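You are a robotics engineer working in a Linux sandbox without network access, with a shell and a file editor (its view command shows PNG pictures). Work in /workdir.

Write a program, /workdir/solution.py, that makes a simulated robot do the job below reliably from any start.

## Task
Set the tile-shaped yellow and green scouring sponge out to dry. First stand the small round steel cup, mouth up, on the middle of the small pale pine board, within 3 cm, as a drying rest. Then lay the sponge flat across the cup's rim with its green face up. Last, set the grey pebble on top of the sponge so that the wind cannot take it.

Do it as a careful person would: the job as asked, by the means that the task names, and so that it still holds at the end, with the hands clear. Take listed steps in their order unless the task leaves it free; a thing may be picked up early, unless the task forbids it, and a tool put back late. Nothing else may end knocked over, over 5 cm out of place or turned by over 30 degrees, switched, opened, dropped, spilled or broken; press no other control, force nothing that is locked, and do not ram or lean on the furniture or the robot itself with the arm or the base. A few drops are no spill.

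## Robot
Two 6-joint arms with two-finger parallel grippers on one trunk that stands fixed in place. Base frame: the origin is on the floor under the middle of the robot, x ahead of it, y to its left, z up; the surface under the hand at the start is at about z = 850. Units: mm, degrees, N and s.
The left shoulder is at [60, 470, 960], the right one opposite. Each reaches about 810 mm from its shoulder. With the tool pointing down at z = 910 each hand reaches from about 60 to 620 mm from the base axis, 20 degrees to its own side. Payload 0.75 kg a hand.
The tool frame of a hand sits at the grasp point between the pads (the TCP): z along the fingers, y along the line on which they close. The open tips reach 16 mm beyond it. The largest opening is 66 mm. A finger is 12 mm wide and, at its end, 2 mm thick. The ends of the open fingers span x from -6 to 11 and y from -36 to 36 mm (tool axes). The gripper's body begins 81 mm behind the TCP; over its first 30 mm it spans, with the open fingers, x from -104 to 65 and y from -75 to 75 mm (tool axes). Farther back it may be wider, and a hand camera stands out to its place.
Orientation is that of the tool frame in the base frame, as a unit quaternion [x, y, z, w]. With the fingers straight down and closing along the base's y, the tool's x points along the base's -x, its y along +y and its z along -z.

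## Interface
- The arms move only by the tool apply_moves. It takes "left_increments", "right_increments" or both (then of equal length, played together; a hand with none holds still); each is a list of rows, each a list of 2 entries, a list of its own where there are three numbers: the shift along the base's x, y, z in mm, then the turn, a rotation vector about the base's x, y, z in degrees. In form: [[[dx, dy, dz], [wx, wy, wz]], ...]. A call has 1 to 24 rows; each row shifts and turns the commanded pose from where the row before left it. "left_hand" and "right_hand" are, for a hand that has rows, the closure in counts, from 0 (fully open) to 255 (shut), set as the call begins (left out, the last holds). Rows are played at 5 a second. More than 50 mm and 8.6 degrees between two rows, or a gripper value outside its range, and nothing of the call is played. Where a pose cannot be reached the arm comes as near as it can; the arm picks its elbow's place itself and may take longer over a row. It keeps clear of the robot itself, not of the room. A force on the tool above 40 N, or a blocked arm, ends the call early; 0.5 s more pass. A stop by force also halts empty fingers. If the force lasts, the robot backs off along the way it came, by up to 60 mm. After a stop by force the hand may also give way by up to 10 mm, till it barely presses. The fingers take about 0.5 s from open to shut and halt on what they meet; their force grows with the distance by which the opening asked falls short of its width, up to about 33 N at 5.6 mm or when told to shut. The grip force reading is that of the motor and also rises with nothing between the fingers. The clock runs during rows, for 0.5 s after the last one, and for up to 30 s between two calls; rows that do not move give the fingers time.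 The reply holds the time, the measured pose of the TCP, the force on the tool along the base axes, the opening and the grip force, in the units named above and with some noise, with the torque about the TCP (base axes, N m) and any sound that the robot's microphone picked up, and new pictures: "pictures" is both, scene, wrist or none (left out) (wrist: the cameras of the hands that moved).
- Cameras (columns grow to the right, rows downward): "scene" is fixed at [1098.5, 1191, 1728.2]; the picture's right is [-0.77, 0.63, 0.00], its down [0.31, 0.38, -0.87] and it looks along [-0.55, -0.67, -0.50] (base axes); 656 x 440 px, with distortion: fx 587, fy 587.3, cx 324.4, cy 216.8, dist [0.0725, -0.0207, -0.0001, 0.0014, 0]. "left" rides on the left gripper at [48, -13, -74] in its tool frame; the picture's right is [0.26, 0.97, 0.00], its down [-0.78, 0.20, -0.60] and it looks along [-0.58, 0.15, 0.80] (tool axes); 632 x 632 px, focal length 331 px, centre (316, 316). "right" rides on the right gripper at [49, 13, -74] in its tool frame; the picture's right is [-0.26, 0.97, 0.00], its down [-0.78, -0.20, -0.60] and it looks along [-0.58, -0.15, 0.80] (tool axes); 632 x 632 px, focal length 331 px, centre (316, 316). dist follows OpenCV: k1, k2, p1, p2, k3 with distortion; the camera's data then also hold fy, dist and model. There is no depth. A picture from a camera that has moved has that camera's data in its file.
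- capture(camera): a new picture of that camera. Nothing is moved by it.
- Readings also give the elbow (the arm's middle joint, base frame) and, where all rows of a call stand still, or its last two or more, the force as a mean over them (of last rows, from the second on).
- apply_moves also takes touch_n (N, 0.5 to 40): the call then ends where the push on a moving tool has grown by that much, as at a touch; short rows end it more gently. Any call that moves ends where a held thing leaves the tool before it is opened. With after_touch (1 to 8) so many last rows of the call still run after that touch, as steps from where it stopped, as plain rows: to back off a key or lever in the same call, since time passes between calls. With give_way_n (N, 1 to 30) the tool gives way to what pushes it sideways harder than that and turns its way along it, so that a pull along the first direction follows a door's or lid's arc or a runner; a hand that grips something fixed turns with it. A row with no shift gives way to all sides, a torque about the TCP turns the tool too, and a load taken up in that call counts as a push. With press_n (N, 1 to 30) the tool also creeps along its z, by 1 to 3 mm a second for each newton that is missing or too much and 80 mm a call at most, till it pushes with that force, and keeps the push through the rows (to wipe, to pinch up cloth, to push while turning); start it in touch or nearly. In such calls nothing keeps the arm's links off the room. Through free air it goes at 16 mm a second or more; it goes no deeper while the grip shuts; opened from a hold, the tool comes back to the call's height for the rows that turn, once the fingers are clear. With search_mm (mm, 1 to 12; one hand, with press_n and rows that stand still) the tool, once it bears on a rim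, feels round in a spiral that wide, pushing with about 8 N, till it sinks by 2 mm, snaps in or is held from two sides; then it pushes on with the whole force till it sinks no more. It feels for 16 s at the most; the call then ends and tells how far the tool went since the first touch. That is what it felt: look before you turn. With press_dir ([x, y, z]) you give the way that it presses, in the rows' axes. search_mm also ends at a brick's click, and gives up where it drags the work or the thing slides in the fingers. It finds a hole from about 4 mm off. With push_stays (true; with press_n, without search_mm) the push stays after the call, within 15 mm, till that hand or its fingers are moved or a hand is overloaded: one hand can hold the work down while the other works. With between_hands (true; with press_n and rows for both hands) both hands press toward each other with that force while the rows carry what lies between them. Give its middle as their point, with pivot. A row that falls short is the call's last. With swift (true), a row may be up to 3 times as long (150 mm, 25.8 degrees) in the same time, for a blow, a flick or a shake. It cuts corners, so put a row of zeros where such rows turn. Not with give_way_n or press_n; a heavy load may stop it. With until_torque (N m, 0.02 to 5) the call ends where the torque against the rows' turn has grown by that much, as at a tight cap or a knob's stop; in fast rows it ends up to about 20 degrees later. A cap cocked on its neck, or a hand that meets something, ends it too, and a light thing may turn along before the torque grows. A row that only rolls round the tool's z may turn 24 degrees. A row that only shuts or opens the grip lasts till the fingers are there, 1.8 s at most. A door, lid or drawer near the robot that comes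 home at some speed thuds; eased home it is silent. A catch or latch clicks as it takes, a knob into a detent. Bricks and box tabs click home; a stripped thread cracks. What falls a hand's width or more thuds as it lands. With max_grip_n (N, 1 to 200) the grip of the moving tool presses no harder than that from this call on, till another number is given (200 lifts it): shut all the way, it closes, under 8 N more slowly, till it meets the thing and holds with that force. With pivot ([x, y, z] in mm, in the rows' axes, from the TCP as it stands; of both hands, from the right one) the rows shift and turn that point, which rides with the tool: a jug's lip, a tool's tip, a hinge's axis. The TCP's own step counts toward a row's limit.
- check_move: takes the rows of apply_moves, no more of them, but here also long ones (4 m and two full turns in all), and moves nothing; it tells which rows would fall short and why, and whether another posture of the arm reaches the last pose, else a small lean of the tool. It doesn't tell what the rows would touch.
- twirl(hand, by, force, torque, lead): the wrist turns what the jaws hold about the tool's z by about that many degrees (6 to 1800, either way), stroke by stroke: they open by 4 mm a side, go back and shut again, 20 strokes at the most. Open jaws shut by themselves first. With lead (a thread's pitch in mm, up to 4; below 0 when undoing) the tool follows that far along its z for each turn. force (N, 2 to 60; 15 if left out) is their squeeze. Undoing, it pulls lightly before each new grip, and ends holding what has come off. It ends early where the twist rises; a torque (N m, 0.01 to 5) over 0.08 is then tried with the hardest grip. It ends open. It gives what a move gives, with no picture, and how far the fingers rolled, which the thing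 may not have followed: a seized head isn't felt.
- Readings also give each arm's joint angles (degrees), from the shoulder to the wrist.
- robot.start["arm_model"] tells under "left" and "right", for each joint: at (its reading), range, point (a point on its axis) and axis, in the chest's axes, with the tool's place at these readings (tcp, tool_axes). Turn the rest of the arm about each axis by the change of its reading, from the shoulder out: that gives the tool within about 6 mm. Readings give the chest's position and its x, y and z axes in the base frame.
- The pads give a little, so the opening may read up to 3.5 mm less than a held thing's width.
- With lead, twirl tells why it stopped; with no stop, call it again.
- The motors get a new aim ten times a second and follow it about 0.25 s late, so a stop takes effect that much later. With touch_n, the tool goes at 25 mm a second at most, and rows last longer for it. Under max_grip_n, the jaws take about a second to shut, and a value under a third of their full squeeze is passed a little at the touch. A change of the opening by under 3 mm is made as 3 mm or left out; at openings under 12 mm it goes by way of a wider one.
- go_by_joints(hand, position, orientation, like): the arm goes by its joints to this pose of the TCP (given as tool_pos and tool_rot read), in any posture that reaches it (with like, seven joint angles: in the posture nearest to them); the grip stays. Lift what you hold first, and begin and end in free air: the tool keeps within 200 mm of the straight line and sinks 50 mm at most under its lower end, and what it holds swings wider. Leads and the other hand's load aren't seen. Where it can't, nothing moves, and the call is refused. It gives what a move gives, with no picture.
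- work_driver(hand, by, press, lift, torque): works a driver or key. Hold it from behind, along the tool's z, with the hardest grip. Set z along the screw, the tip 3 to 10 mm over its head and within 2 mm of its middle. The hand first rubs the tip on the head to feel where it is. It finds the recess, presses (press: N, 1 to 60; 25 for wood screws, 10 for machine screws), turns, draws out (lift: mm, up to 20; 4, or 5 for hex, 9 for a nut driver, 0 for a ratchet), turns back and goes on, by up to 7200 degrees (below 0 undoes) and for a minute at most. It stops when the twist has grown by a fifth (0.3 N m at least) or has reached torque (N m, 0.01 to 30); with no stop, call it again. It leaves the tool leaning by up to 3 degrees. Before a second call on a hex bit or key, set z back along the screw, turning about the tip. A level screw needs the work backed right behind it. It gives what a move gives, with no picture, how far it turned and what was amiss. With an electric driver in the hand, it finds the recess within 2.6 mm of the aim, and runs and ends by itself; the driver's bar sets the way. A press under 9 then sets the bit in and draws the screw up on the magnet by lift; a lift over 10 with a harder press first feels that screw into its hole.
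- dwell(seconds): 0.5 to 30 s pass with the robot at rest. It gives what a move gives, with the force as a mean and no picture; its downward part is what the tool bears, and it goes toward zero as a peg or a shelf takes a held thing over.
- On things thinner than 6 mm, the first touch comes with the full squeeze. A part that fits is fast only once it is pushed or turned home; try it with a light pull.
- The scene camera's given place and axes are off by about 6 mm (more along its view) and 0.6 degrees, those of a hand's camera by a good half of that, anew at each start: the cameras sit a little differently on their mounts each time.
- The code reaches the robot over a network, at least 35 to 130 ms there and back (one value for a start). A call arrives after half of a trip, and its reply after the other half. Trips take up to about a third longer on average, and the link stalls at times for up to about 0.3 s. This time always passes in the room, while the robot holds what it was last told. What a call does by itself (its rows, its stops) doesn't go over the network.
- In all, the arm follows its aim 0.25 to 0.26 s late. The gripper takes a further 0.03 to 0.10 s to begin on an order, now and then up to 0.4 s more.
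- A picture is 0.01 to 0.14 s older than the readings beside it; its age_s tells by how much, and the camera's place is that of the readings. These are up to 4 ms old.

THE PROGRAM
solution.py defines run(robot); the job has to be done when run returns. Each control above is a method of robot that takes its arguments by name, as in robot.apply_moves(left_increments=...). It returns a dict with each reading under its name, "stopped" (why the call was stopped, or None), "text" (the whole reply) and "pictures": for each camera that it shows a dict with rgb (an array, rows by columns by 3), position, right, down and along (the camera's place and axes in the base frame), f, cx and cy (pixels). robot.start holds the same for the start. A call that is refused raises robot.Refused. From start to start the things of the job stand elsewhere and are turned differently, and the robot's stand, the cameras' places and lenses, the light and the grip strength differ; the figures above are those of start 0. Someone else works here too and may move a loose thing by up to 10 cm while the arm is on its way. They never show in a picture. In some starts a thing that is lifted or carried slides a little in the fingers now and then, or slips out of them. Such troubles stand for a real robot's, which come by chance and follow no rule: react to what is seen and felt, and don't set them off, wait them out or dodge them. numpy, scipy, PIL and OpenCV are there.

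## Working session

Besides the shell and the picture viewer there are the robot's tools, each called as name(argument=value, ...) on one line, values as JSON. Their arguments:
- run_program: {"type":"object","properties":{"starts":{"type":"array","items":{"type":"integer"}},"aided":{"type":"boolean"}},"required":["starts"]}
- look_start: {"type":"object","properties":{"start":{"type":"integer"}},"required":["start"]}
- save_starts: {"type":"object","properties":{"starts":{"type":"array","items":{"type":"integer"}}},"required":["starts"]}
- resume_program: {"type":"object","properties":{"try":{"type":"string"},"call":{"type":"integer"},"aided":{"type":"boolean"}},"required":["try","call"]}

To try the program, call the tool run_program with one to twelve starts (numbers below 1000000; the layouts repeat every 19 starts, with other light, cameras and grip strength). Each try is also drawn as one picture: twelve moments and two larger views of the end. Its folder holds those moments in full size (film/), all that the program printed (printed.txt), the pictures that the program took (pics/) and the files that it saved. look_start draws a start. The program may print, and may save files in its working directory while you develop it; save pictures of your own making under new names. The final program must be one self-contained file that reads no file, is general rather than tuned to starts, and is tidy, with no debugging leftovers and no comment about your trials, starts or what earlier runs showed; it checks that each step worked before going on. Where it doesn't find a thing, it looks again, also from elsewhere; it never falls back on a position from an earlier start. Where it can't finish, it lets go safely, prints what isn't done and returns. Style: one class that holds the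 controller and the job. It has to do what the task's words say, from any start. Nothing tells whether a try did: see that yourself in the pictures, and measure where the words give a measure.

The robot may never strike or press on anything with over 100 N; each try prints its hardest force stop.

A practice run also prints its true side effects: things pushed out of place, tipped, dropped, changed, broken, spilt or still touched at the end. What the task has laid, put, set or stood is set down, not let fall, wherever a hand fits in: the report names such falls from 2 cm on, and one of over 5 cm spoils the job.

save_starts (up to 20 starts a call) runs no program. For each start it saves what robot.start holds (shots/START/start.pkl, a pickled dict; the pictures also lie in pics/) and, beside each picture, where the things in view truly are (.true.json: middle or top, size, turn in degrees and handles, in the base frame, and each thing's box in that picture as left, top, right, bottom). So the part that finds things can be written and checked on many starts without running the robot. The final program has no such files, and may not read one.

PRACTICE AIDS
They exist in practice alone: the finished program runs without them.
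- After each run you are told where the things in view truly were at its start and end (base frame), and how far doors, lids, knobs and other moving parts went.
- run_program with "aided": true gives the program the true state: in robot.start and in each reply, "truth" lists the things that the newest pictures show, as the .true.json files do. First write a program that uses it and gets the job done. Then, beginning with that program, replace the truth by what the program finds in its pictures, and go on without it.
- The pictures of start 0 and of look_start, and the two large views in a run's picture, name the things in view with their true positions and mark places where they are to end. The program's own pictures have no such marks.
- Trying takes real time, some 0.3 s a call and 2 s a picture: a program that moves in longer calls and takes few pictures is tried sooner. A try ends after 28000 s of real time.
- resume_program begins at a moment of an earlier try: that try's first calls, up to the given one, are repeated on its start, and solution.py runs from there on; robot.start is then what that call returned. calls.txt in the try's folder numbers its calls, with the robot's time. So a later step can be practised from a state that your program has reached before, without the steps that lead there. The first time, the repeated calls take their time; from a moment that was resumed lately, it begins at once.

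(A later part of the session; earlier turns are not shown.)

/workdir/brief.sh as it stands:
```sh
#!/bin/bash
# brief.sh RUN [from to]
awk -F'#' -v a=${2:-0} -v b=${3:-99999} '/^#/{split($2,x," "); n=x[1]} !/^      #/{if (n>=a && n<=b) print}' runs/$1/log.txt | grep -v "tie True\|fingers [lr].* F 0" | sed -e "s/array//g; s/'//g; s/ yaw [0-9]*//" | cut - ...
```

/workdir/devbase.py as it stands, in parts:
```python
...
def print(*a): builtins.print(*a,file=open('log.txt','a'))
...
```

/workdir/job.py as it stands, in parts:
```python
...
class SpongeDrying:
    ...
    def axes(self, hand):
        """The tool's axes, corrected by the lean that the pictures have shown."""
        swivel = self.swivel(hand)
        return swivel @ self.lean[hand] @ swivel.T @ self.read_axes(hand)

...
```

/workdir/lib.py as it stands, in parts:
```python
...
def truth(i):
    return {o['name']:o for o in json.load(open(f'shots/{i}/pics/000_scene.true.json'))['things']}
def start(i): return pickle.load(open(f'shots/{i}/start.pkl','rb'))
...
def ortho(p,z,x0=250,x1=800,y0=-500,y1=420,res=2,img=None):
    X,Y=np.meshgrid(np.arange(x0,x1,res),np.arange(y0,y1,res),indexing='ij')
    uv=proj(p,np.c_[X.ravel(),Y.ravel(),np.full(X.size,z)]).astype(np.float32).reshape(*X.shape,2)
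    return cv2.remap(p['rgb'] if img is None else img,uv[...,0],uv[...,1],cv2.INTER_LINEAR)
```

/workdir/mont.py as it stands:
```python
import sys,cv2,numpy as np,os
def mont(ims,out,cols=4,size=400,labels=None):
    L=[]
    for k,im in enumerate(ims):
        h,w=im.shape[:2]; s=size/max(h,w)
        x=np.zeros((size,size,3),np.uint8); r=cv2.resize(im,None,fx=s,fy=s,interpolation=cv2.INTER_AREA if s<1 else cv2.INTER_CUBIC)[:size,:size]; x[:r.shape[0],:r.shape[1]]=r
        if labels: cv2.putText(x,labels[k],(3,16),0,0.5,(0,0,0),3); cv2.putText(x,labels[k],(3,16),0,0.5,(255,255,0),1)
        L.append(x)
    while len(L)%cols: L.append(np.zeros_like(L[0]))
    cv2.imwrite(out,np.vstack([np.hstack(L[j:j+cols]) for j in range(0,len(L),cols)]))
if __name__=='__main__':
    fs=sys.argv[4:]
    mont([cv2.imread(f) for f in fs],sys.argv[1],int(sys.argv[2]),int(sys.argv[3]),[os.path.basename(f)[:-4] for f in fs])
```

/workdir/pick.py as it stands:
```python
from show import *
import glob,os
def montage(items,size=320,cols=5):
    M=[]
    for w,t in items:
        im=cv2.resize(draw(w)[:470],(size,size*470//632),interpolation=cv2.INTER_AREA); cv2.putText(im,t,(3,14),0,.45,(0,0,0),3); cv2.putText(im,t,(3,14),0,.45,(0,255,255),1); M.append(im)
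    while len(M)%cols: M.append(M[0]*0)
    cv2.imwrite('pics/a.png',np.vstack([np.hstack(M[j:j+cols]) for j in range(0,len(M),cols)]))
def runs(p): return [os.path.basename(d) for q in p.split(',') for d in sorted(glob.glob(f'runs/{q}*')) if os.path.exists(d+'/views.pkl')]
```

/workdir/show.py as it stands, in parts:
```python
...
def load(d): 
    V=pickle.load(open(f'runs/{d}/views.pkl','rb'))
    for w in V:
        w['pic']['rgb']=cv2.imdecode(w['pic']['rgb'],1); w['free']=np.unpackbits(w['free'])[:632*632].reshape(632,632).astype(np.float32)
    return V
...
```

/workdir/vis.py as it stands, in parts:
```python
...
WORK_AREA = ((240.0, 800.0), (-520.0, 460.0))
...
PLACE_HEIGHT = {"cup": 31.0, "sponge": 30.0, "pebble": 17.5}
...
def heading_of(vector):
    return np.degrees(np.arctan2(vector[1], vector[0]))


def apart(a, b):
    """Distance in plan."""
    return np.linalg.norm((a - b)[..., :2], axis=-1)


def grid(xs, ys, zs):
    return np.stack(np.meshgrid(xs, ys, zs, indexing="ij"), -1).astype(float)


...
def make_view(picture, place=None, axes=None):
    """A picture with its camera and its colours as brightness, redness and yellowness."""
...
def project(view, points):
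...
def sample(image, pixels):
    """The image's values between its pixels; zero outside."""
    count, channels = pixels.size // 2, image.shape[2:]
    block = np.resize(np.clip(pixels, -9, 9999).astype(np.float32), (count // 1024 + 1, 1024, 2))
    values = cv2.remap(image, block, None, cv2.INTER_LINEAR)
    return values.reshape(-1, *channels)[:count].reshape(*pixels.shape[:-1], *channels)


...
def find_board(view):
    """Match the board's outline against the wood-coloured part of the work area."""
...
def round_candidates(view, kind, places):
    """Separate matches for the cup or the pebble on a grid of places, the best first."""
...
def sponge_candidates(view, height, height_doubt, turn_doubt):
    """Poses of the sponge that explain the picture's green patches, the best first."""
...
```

```bash
cd /workdir && W=130 ./brief.sh 010_start31 | grep "STEPS\|TRUE" | sed 's/{.*}//; s/sponge-cup.*//' | head -12; cat > e2.py <<'E'
# board finder on every scene picture of the runs
from pick import *
import json,re
np.set_printoptions(suppress=True,precision=1,linewidth=200)
def scenes(r):
    for f in sorted(glob.glob(f'runs/{r}/pics/*_scene.json')):
        p=json.load(open(f)); p['rgb']=cv2.imread(f[:-4]+'png')[...,::-1]; yield f,p
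if __name__=='__main__':
    f,p=next(scenes('010_start28')); print({k:v for k,v in p.items() if k!='rgb'})
E
python e2.py; ls runs/010_start28/pics | grep scene.png | tr '\n' ' '; python - <<'E'
from pick import *
I=[(w,f"10 #{w['n']}") for w in load('010_start10') if w['n'] in (8,14)]+[(w,f"3 #{w['n']}") for w in load('009_start3') if w['n'] in (112,)]+[(w,f"11 #{w['n']}") for w in load('010_start11') if w['fits'] and not w['fits'][0][2]][:5]
montage(I,400,4)
E
```

```text
#5 STEPS 0 board [ 594. -136.  865.]  shift [0. 0. 0.] cup-board None
   TRUE cup-board [-104.   268.    15.5] 
#26 STEPS 0 board [ 591.3 -122.   865. ] {cup: ([417., 130., 881.]), sponge: ([ 596., -307.,  880.]), pebble: ([500., 274., 868.])
   TRUE cup-board [-179.   239.    15.5] 
#67 STEPS 1 board [ 589.  -107.4  865. ] {sponge: ([ 593., -292.,  880.]), pebble: ([493., 287., 868.]), cup: ([ 593., -123.,  893
   TRUE cup-board [ -3.  -18.   30.5] 
#112 STEPS 0 board [586.  -98.4 865. ] {pebble: ([496., 290., 868.]), cup: ([ 595., -127.,  893.]), sponge: ([ 593., -121.,  921.]
   TRUE cup-board [ -3.  -18.   30.5] 
#157 STEPS 0 board [588.4 -59.6 865. ] {pebble: ([492., 287., 868.]), cup: ([ 592., -126.,  891.]), sponge: ([ 489., -146.,  895.]
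   TRUE cup-board [ -4.  -18.   30.5] 
#194 STEPS 0 board [655.3 -86.4 865. ]  
   TRUE cup-board [-14.   50.   30.5] 
{'position': [1020.2, 801.0, 1592.4], 'right': [-0.6448, 0.7643, 0.0], 'down': [0.4234, 0.3572, -0.8326], 'along': [-0.6363, -0.5369, -0.5539], 'f': 516.8, 'cx': 324.4, 'cy': 216.8, 'fy': 517.0, 'dist': [0.0725, -0.0207, -0.0001, 0.0014, 0], 'model': 'radial', 'age_s': 0.136}
000_scene.png 006_scene.png 021_scene.png 078_scene.png 130_scene.png 181_scene.png 229_scene.png 276_scene.png 321_scene.png 
```

View /workdir/pics/a.png

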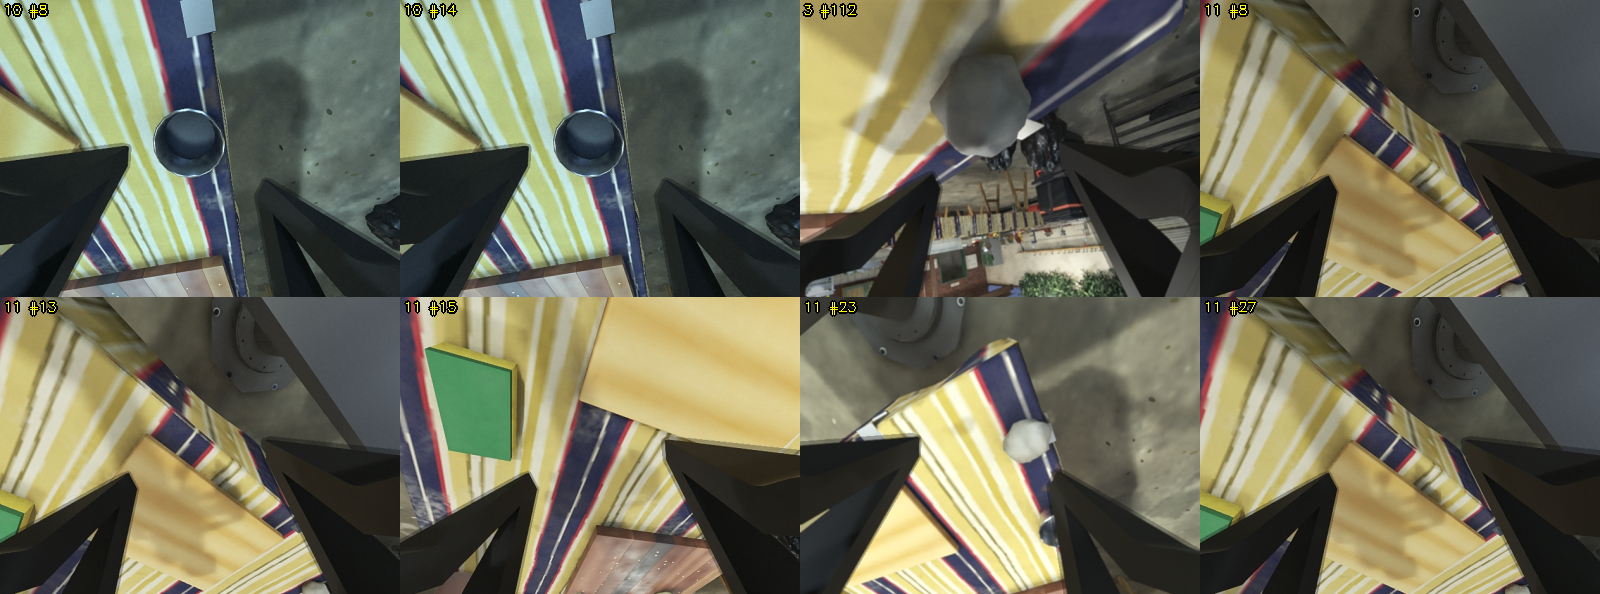

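save_starts(starts=[20,21,22,23,24,25,26,27,28,29,30,31,32,33,34,35,36,37,38,39])

```text
shots/20: start.pkl, pics/000_scene.true.json, pics/000_right.true.json, pics/000_left.true.json
shots/21: start.pkl, pics/000_scene.true.json, pics/000_right.true.json, pics/000_left.true.json
shots/22: start.pkl, pics/000_scene.true.json, pics/000_right.true.json, pics/000_left.true.json
shots/23: start.pkl, pics/000_scene.true.json, pics/000_right.true.json, pics/000_left.true.json
shots/24: start.pkl, pics/000_scene.true.json, pics/000_right.true.json, pics/000_left.true.json
shots/25: start.pkl, pics/000_scene.true.json, pics/000_right.true.json, pics/000_left.true.json
shots/26: start.pkl, pics/000_scene.true.json, pics/000_right.true.json, pics/000_left.true.json
shots/27: start.pkl, pics/000_scene.true.json, pics/000_right.true.json, pics/000_left.true.json
shots/28: start.pkl, pics/000_scene.true.json, pics/000_right.true.json, pics/000_left.true.json
shots/29: start.pkl, pics/000_scene.true.json, pics/000_right.true.json, pics/000_left.true.json
shots/30: start.pkl, pics/000_scene.true.json, pics/000_right.true.json, pics/000_left.true.json
shots/31: start.pkl, pics/000_scene.true.json, pics/000_right.true.json, pics/000_left.true.json
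shots/32: start.pkl, pics/000_scene.true.json, pics/000_right.true.json, pics/000_left.true.json
shots/33: start.pkl, pics/000_scene.true.json, pics/000_right.true.json, pics/000_left.true.json
shots/34: start.pkl, pics/000_scene.true.json, pics/000_right.true.json, pics/000_left.true.json
shots/35: start.pkl, pics/000_scene.true.json, pics/000_right.true.json, pics/000_left.true.json
shots/36: start.pkl, pics/000_scene.true.json, pics/000_right.true.json, pics/000_left.true.json
shots/37: start.pkl, pics/000_scene.true.json, pics/000_right.true.json, pics/000_left.true.json
shots/38: start.pkl, pics/000_scene.true.json, pics/000_right.true.json, pics/000_left.true.json
shots/39: start.pkl, pics/000_scene.true.json, pics/000_right.true.json, pics/000_left.true.json
```

save_starts(starts=[40,41,42,43,44,45,46,47,48,49,50,51,52,53,54,55,56,57,58,59])

```text
shots/40: start.pkl, pics/000_scene.true.json, pics/000_right.true.json, pics/000_left.true.json
shots/41: start.pkl, pics/000_scene.true.json, pics/000_right.true.json, pics/000_left.true.json
shots/42: start.pkl, pics/000_scene.true.json, pics/000_right.true.json, pics/000_left.true.json
shots/43: start.pkl, pics/000_scene.true.json, pics/000_right.true.json, pics/000_left.true.json
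shots/44: start.pkl, pics/000_scene.true.json, pics/000_right.true.json, pics/000_left.true.json
shots/45: start.pkl, pics/000_scene.true.json, pics/000_right.true.json, pics/000_left.true.json
shots/46: start.pkl, pics/000_scene.true.json, pics/000_right.true.json, pics/000_left.true.json
shots/47: start.pkl, pics/000_scene.true.json, pics/000_right.true.json, pics/000_left.true.json
shots/48: start.pkl, pics/000_scene.true.json, pics/000_right.true.json, pics/000_left.true.json
shots/49: start.pkl, pics/000_scene.true.json, pics/000_right.true.json, pics/000_left.true.json
shots/50: start.pkl, pics/000_scene.true.json, pics/000_right.true.json, pics/000_left.true.json
shots/51: start.pkl, pics/000_scene.true.json, pics/000_right.true.json, pics/000_left.true.json
shots/52: start.pkl, pics/000_scene.true.json, pics/000_right.true.json, pics/000_left.true.json
shots/53: start.pkl, pics/000_scene.true.json, pics/000_right.true.json, pics/000_left.true.json
shots/54: start.pkl, pics/000_scene.true.json, pics/000_right.true.json, pics/000_left.true.json
shots/55: start.pkl, pics/000_scene.true.json, pics/000_right.true.json, pics/000_left.true.json
shots/56: start.pkl, pics/000_scene.true.json, pics/000_right.true.json, pics/000_left.true.json
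shots/57: start.pkl, pics/000_scene.true.json, pics/000_right.true.json, pics/000_left.true.json
shots/58: start.pkl, pics/000_scene.true.json, pics/000_right.true.json, pics/000_left.true.json
shots/59: start.pkl, pics/000_scene.true.json, pics/000_right.true.json, pics/000_left.true.json
```

save_starts(starts=[60,61,62,63,64,65,66,67,68,69,70,71,72,73,74,75,76,77,78,79])

```text
shots/60: start.pkl, pics/000_scene.true.json, pics/000_right.true.json, pics/000_left.true.json
shots/61: start.pkl, pics/000_scene.true.json, pics/000_right.true.json, pics/000_left.true.json
shots/62: start.pkl, pics/000_scene.true.json, pics/000_right.true.json, pics/000_left.true.json
shots/63: start.pkl, pics/000_scene.true.json, pics/000_right.true.json, pics/000_left.true.json
shots/64: start.pkl, pics/000_scene.true.json, pics/000_right.true.json, pics/000_left.true.json
shots/65: start.pkl, pics/000_scene.true.json, pics/000_right.true.json, pics/000_left.true.json
shots/66: start.pkl, pics/000_scene.true.json, pics/000_right.true.json, pics/000_left.true.json
shots/67: start.pkl, pics/000_scene.true.json, pics/000_right.true.json, pics/000_left.true.json
shots/68: start.pkl, pics/000_scene.true.json, pics/000_right.true.json, pics/000_left.true.json
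shots/69: start.pkl, pics/000_scene.true.json, pics/000_right.true.json, pics/000_left.true.json
shots/70: start.pkl, pics/000_scene.true.json, pics/000_right.true.json, pics/000_left.true.json
shots/71: start.pkl, pics/000_scene.true.json, pics/000_right.true.json, pics/000_left.true.json
shots/72: start.pkl, pics/000_scene.true.json, pics/000_right.true.json, pics/000_left.true.json
shots/73: start.pkl, pics/000_scene.true.json, pics/000_right.true.json, pics/000_left.true.json
shots/74: start.pkl, pics/000_scene.true.json, pics/000_right.true.json, pics/000_left.true.json
shots/75: start.pkl, pics/000_scene.true.json, pics/000_right.true.json, pics/000_left.true.json
shots/76: start.pkl, pics/000_scene.true.json, pics/000_right.true.json, pics/000_left.true.json
shots/77: start.pkl, pics/000_scene.true.json, pics/000_right.true.json, pics/000_left.true.json
shots/78: start.pkl, pics/000_scene.true.json, pics/000_right.true.json, pics/000_left.true.json
shots/79: start.pkl, pics/000_scene.true.json, pics/000_right.true.json, pics/000_left.true.json
```

save_starts(starts=[80,81,82,83,84,85,86,87,88,89,90,91,92,93,94,95,96,97,98,99])

```text
shots/80: start.pkl, pics/000_scene.true.json, pics/000_right.true.json, pics/000_left.true.json
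shots/81: start.pkl, pics/000_scene.true.json, pics/000_right.true.json, pics/000_left.true.json
shots/82: start.pkl, pics/000_scene.true.json, pics/000_right.true.json, pics/000_left.true.json
shots/83: start.pkl, pics/000_scene.true.json, pics/000_right.true.json, pics/000_left.true.json
shots/84: start.pkl, pics/000_scene.true.json, pics/000_right.true.json, pics/000_left.true.json
shots/85: start.pkl, pics/000_scene.true.json, pics/000_right.true.json, pics/000_left.true.json
shots/86: start.pkl, pics/000_scene.true.json, pics/000_right.true.json, pics/000_left.true.json
shots/87: start.pkl, pics/000_scene.true.json, pics/000_right.true.json, pics/000_left.true.json
shots/88: start.pkl, pics/000_scene.true.json, pics/000_right.true.json, pics/000_left.true.json
shots/89: start.pkl, pics/000_scene.true.json, pics/000_right.true.json, pics/000_left.true.json
shots/90: start.pkl, pics/000_scene.true.json, pics/000_right.true.json, pics/000_left.true.json
shots/91: start.pkl, pics/000_scene.true.json, pics/000_right.true.json, pics/000_left.true.json
shots/92: start.pkl, pics/000_scene.true.json, pics/000_right.true.json, pics/000_left.true.json
shots/93: start.pkl, pics/000_scene.true.json, pics/000_right.true.json, pics/000_left.true.json
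shots/94: start.pkl, pics/000_scene.true.json, pics/000_right.true.json, pics/000_left.true.json
shots/95: start.pkl, pics/000_scene.true.json, pics/000_right.true.json, pics/000_left.true.json
shots/96: start.pkl, pics/000_scene.true.json, pics/000_right.true.json, pics/000_left.true.json
shots/97: start.pkl, pics/000_scene.true.json, pics/000_right.true.json, pics/000_left.true.json
shots/98: start.pkl, pics/000_scene.true.json, pics/000_right.true.json, pics/000_left.true.json
shots/99: start.pkl, pics/000_scene.true.json, pics/000_right.true.json, pics/000_left.true.json
```

```bash
cd /workdir && cat lib.py t1.py
```

```text
import pickle,json,numpy as np,cv2
from scipy.spatial.transform import Rotation as Rot
def proj(p,P):
    P=np.atleast_2d(P)-p['position']
    R=np.array([p['right'],p['down'],p['along']])
    c=P@R.T
    x,y=c[:,0]/c[:,2],c[:,1]/c[:,2]
    if 'dist' in p:
        k1,k2,p1,p2,k3=p['dist']; r2=x*x+y*y; k=1+k1*r2+k2*r2*r2+k3*r2**3
        x,y=x*k+2*p1*x*y+p2*(r2+2*x*x),y*k+p1*(r2+2*y*y)+2*p2*x*y
    return np.c_[p['f']*x+p['cx'],p.get('fy',p['f'])*y+p['cy']]
def truth(i):
    return {o['name']:o for o in json.load(open(f'shots/{i}/pics/000_scene.true.json'))['things']}
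def start(i): return pickle.load(open(f'shots/{i}/start.pkl','rb'))
def board_corners(o,z=865):
    a=np.radians(o['yaw']); u=np.array([np.cos(a),np.sin(a),0]); v=np.array([-np.sin(a),np.cos(a),0])
    c=np.array([o['centre'][0],o['centre'][1],z])
    return np.array([c+u*95*s+v*130*t for s,t in((1,1),(1,-1),(-1,-1),(-1,1))])
from mont import mont
def ortho(p,z,x0=250,x1=800,y0=-500,y1=420,res=2,img=None):
    X,Y=np.meshgrid(np.arange(x0,x1,res),np.arange(y0,y1,res),indexing='ij')
    uv=proj(p,np.c_[X.ravel(),Y.ravel(),np.full(X.size,z)]).astype(np.float32).reshape(*X.shape,2)
    return cv2.remap(p['rgb'] if img is None else img,uv[...,0],uv[...,1],cv2.INTER_LINEAR)
from lib import *
from vis import *
import time
np.set_printoptions(suppress=True,linewidth=200,precision=0)
for i in range(20):
    s=start(i); T=truth(i); v=make_view(s['pictures']['scene']); t=time.time()
    b=find_board(v); e=b.place-T['pine board']['centre']
    o=f"{i} board {e[:2]} {(heading_of(b.axes[:,0])-T['pine board']['yaw'])%180-90:.0f} {b.score:.2f}"
    for k,n in(('cup','pastry ring'),('pebble','cloth weight')):
        c=round_candidates(v,k,grid(np.arange(*WORK_AREA[0],3),np.arange(*WORK_AREA[1],3),[850+PLACE_HEIGHT[k]]),3)
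        o+=' | '+' '.join(f"{(x.place-T[n]['centre']-e)[:2]}{x.score:.2f}" for x in c)
    print(o,round(time.time()-t,1))
```

```bash
cd /workdir && cat > t1.py <<'E'
from lib import *
from vis import *
import time,sys
from multiprocessing import Pool
cv2.setNumThreads(1)
np.set_printoptions(suppress=True,linewidth=200,precision=0)
def one(i):
    s=start(i); T=truth(i); v=make_view(s['pictures']['scene'])
    b=find_board(v); 
    sp=sponge_candidates(v,880,.5,.3); es=(sp[0].place-np.mean(T['scouring sponge']['corners'],0))[:2] if sp else np.array([999,999])
    o=dict(i=i,sponge=es,sps=sp[0].score if sp else 0,board=(b.place-T['pine board']['centre'])[:2] if b else np.array([999,999]),bs=b.score if b else 0,yaw=(heading_of(b.axes[:,0])-T['pine board']['yaw'])%180-90 if b else 99)
    for k,n in(('cup','pastry ring'),('pebble','cloth weight')):
        c=round_candidates(v,k,grid(np.arange(*WORK_AREA[0],3),np.arange(*WORK_AREA[1],3),[850+PLACE_HEIGHT[k]]))
        if k=='pebble': c=[x for x in c if apart(x.place,np.array(T['pastry ring']['centre'])+np.r_[es,0])>50]
        r=[j for j,x in enumerate(c) if apart(x.place,np.array(T[n]['centre'])+np.r_[es,0])<35]
        o[k+'rank']=r[0] if r else -1; o[k]=(c[r[0]].place-T[n]['centre'])[:2] if r else np.array([999,999]); o[k+'s']=c[r[0]].score if r else 0
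        o[k+'false']=[(x.place[:2].round().tolist(),round(float(x.score),2)) for j,x in enumerate(c) if j not in r][:1]
    return o
if __name__=='__main__':
    R=Pool(2).map(one,range(100)); pickle.dump(R,open('t1.pkl','wb'))
    rel=np.array([o['board']-(o['cup']+o['sponge'])/2 for o in R]); d=np.linalg.norm(rel,axis=1)
    print('board rel pct',np.percentile(d,[50,75,90,95]).round(1),'bad',[(o['i'],int(x),int(o['yaw'])) for o,x in zip(R,d) if x>12 and o['cuprank']>=0])
    print('sponge',[(o['i'],round(o['sps'],2)) for o in R if o['sps']<.6 or np.linalg.norm(o['sponge'])>60])
    for k in ('cup','pebble'):
        print(k,'score pct',np.percentile([o[k+'s'] for o in R],[5,25,50]).round(2).tolist()); print([(o['i'],o[k+'rank'],round(float(o[k+'s']),2),o[k+'false']) for o in R if o[k+'rank']!=0 or o[k+'s']<.36])
E
time python t1.py
```

```text
board rel pct [ 4.  6. 12. 26.] bad [(28, 14, 9), (29, 30, -68), (49, 25, 0), (54, 23, 4), (57, 50, -90), (77, 32, 0), (78, 49, 85), (98, 51, -87)]
sponge [(5, np.float64(0.52))]
cup score pct [0.54, 0.61, 0.68]
[]
pebble score pct [0.38, 0.47, 0.52]
[(0, 1, 0.26, [([536.0, -300.0], 0.29)]), (34, 1, 0.41, [([576.0, -516.0], 0.43)]), (47, 0, 0.31, [([378.0, -378.0], 0.28)]), (48, 0, 0.35, [([324.0, -166.0], 0.34)]), (61, 1, 0.35, [([292.0, 266.0], 0.4)]), (86, 0, 0.34, [([784.0, 26.0], 0.26)])]
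real	2m0.035s
user	3m42.444s
sys	0m1.982s
```

```bash
cd /workdir && python - <<'E'
from lib import *
from e2 import scenes
M=[]
for i in (28,29,49,54,57,77,78,98,31,18,0,10):
    p=start(i)['pictures']['scene']; c=truth(i)['pine board']['centre']
    im=ortho(p,865,c[0]-220,c[0]+220,c[1]-220,c[1]+220,440/260)[:260,:260,::-1].copy(); cv2.putText(im,str(i),(3,14),0,.5,(0,0,255),2); M.append(im)
A=np.vstack([np.hstack(M[:6]),np.hstack(M[6:])])
f,p=list(scenes('010_start11'))[1]; g,q=list(scenes('010_start11'))[0]
B=np.zeros((440,1560,3),np.uint8); B[:,:656]=p['rgb'][...,::-1]; B[:,700:1356]=q['rgb'][...,::-1]
cv2.imwrite('pics/a.png',np.vstack([A,B]))
P=np.array([start(i)['pictures']['scene']['position']+[start(i)['pictures']['scene']['f']] for i in range(100)]); print(np.percentile(P,[0,10,50,90,100],axis=0).round())
E
```

```text
[[ 371. -176. 1887.]
 [1126.  188. 2024.]
 [1542.  714. 2188.]
 [1830. 1277. 2369.]
 [2083. 1778. 2590.]]
```

View /workdir/pics/a.png

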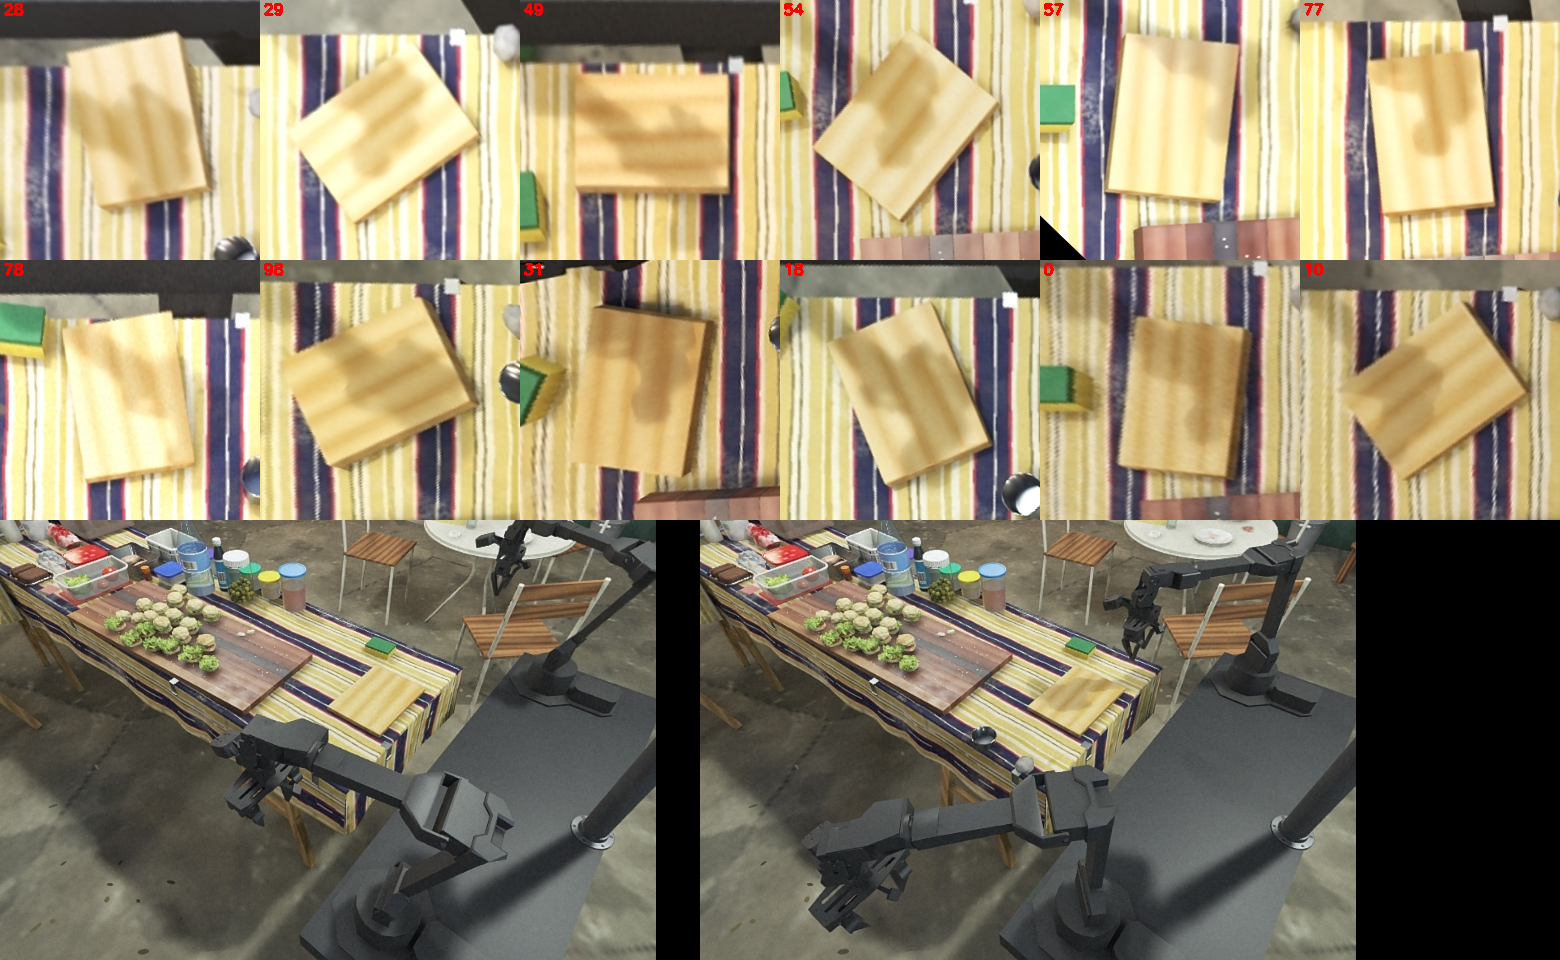

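```bash
cd /workdir && python - <<'E'
from lib import *
from pick import *
np.set_printoptions(suppress=True,precision=2,linewidth=200)
S=[start(i) for i in range(100)]
print('cam',np.percentile([s['pictures']['scene']['position'] for s in S],[0,10,50,90,100],axis=0).round().tolist())
print('left',np.percentile([s['left_tool_pos'] for s in S],[0,50,100],axis=0).round().tolist(),'right',np.percentile([s['right_tool_pos'] for s in S],[0,50,100],axis=0).round().tolist())
print([ (np.array(s['pictures']['scene']['position']).round(-1).astype(int).tolist(),int(s['left_tool_pos'][1])) for s in S if s['pictures']['scene']['position'][0]<500][:12])
def white(p):
    v=make_view(p); pts=grid(np.arange(330,700,3.),np.arange(-380,250,3.),[850]).reshape(-1,3); q=project(v,pts)
    ok=sample(v.free,q)>.99; c=sample(v.colour,q)[ok]; mx=sample(p['rgb'].max(2).astype(np.float32),q)[ok]
    blue=c[:,0]-(c[:,1]+2*c[:,2])/3
    if len(c)<500: return np.full(4,np.nan)
    top=blue>np.percentile(blue,93); return np.r_[np.median(c[top],0),(mx[top]>250).mean()]
for cam in ('scene','right'):
    W=np.array([white(s['pictures'][cam]) for s in S]); print(cam,np.nanpercentile(W,[0,5,25,50,75,95,100],axis=0).T)
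for r in runs('010_start1,010_start5'):
    for h in ('left','right'):
        W=np.array([white(w['pic']) for w in load(r) if w['hand']==h][:7]); print(r[9:],h,'red',W[:,1],'yel',W[:,2],'br',W[:3,0])
E
```

```text
cam [[-47.0, -648.0, 1433.0], [651.0, -340.0, 1506.0], [1031.0, 192.0, 1695.0], [1271.0, 745.0, 1824.0], [1496.0, 1191.0, 2003.0]]
left [[269.0, 36.0, 1021.0], [334.0, 698.0, 1036.0], [369.0, 763.0, 1103.0]] right [[260.0, -283.0, 1034.0], [321.0, -153.0, 1037.0], [390.0, -48.0, 1136.0]]
[([-50, 790, 1730], 728), ([120, 740, 1790], 699), ([300, 650, 1430], 125), ([20, 650, 1840], 696), ([260, 740, 1820], 697), ([80, 690, 1770], 724)]
scene [[ 5.23  5.35  5.41  5.45  5.49  5.54  5.58]
 [-0.06 -0.01  0.01  0.02  0.04  0.06  0.07]
 [ 0.02  0.05  0.08  0.1   0.12  0.16  0.18]
 [ 0.    0.    0.    0.04  0.22  0.97  1.  ]]
right [[ 5.23  5.31  5.38  5.42  5.49  5.56  5.58]
 [-0.04 -0.01  0.    0.03  0.05  0.06  0.12]
 [ 0.01  0.04  0.07  0.09  0.11  0.14  0.16]
 [ 0.    0.    0.    0.    0.09  0.96  1.  ]]
10 left red [-0.15 -0.15 -0.15 -0.12 -0.15 -0.13 -0.15] yel [0.01 0.01 0.02 0.02 0.02 0.01 0.02] br [5.45 5.44 5.44]
10 right red [0.05 0.06 0.05 0.06 0.05 0.06 0.05] yel [0.15 0.17 0.15 0.17 0.15 0.17 0.15] br [5.29 5.17 5.24]
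11 left red [0.   0.   0.   0.   0.01 0.  ] yel [0.1  0.1  0.11 0.11 0.11 0.11] br [5.55 5.47 5.53]
11 right red [0.01 0.01 0.01 0.01 0.01 0.01 0.01] yel [0.11 0.1  0.11 0.09 0.1  0.11 0.1 ] br [5.28 5.4  5.38]
13 left red [0.03 0.03 0.03 0.03 0.03 0.03 0.03] yel [0.14 0.14 0.13 0.13 0.13 0.08 0.14] br [5.48 5.42 5.46]
13 right red [0.05 0.05 0.05 0.05 0.05 0.06 0.05] yel [0.1  0.11 0.11 0.11 0.11 0.11 0.11] br [5.39 5.42 5.42]
15 left red [0.04 0.05 0.05 0.05 0.05 0.05 0.05] yel [0.12 0.12 0.13 0.14 0.12 0.12 0.12] br [5.39 5.32 5.37]
15 right red [0.02 0.02 0.02 0.02 0.02 0.03 0.03] yel [0.12 0.13 0.11 0.11 0.12 0.15 0.14] br [5.34 5.32 5.39]
18 left red [0.02 0.02 0.02 0.02 0.02 0.02 0.02] yel [0.07 0.04 0.01 0.08 0.07 0.08 0.08] br [5.43 5.29 5.35]
18 right red [0.02 0.   0.   0.   0.02 0.01 0.02] yel [0.08 0.07 0.02 0.01 0.1  0.1  0.1 ] br [5.54 5.56 5.57]
5 left red [0. 0. 0. 0. 0. 0. 0.] yel [0.07 0.07 0.07 0.07 0.07 0.07 0.07] br [5.51 5.51 5.52]
5 right red [0.01 0.   0.   0.   0.   0.01 0.  ] yel [0.08 0.07 0.06 0.04 0.01 0.09 0.07] br [5.54 5.56 5.57]
```

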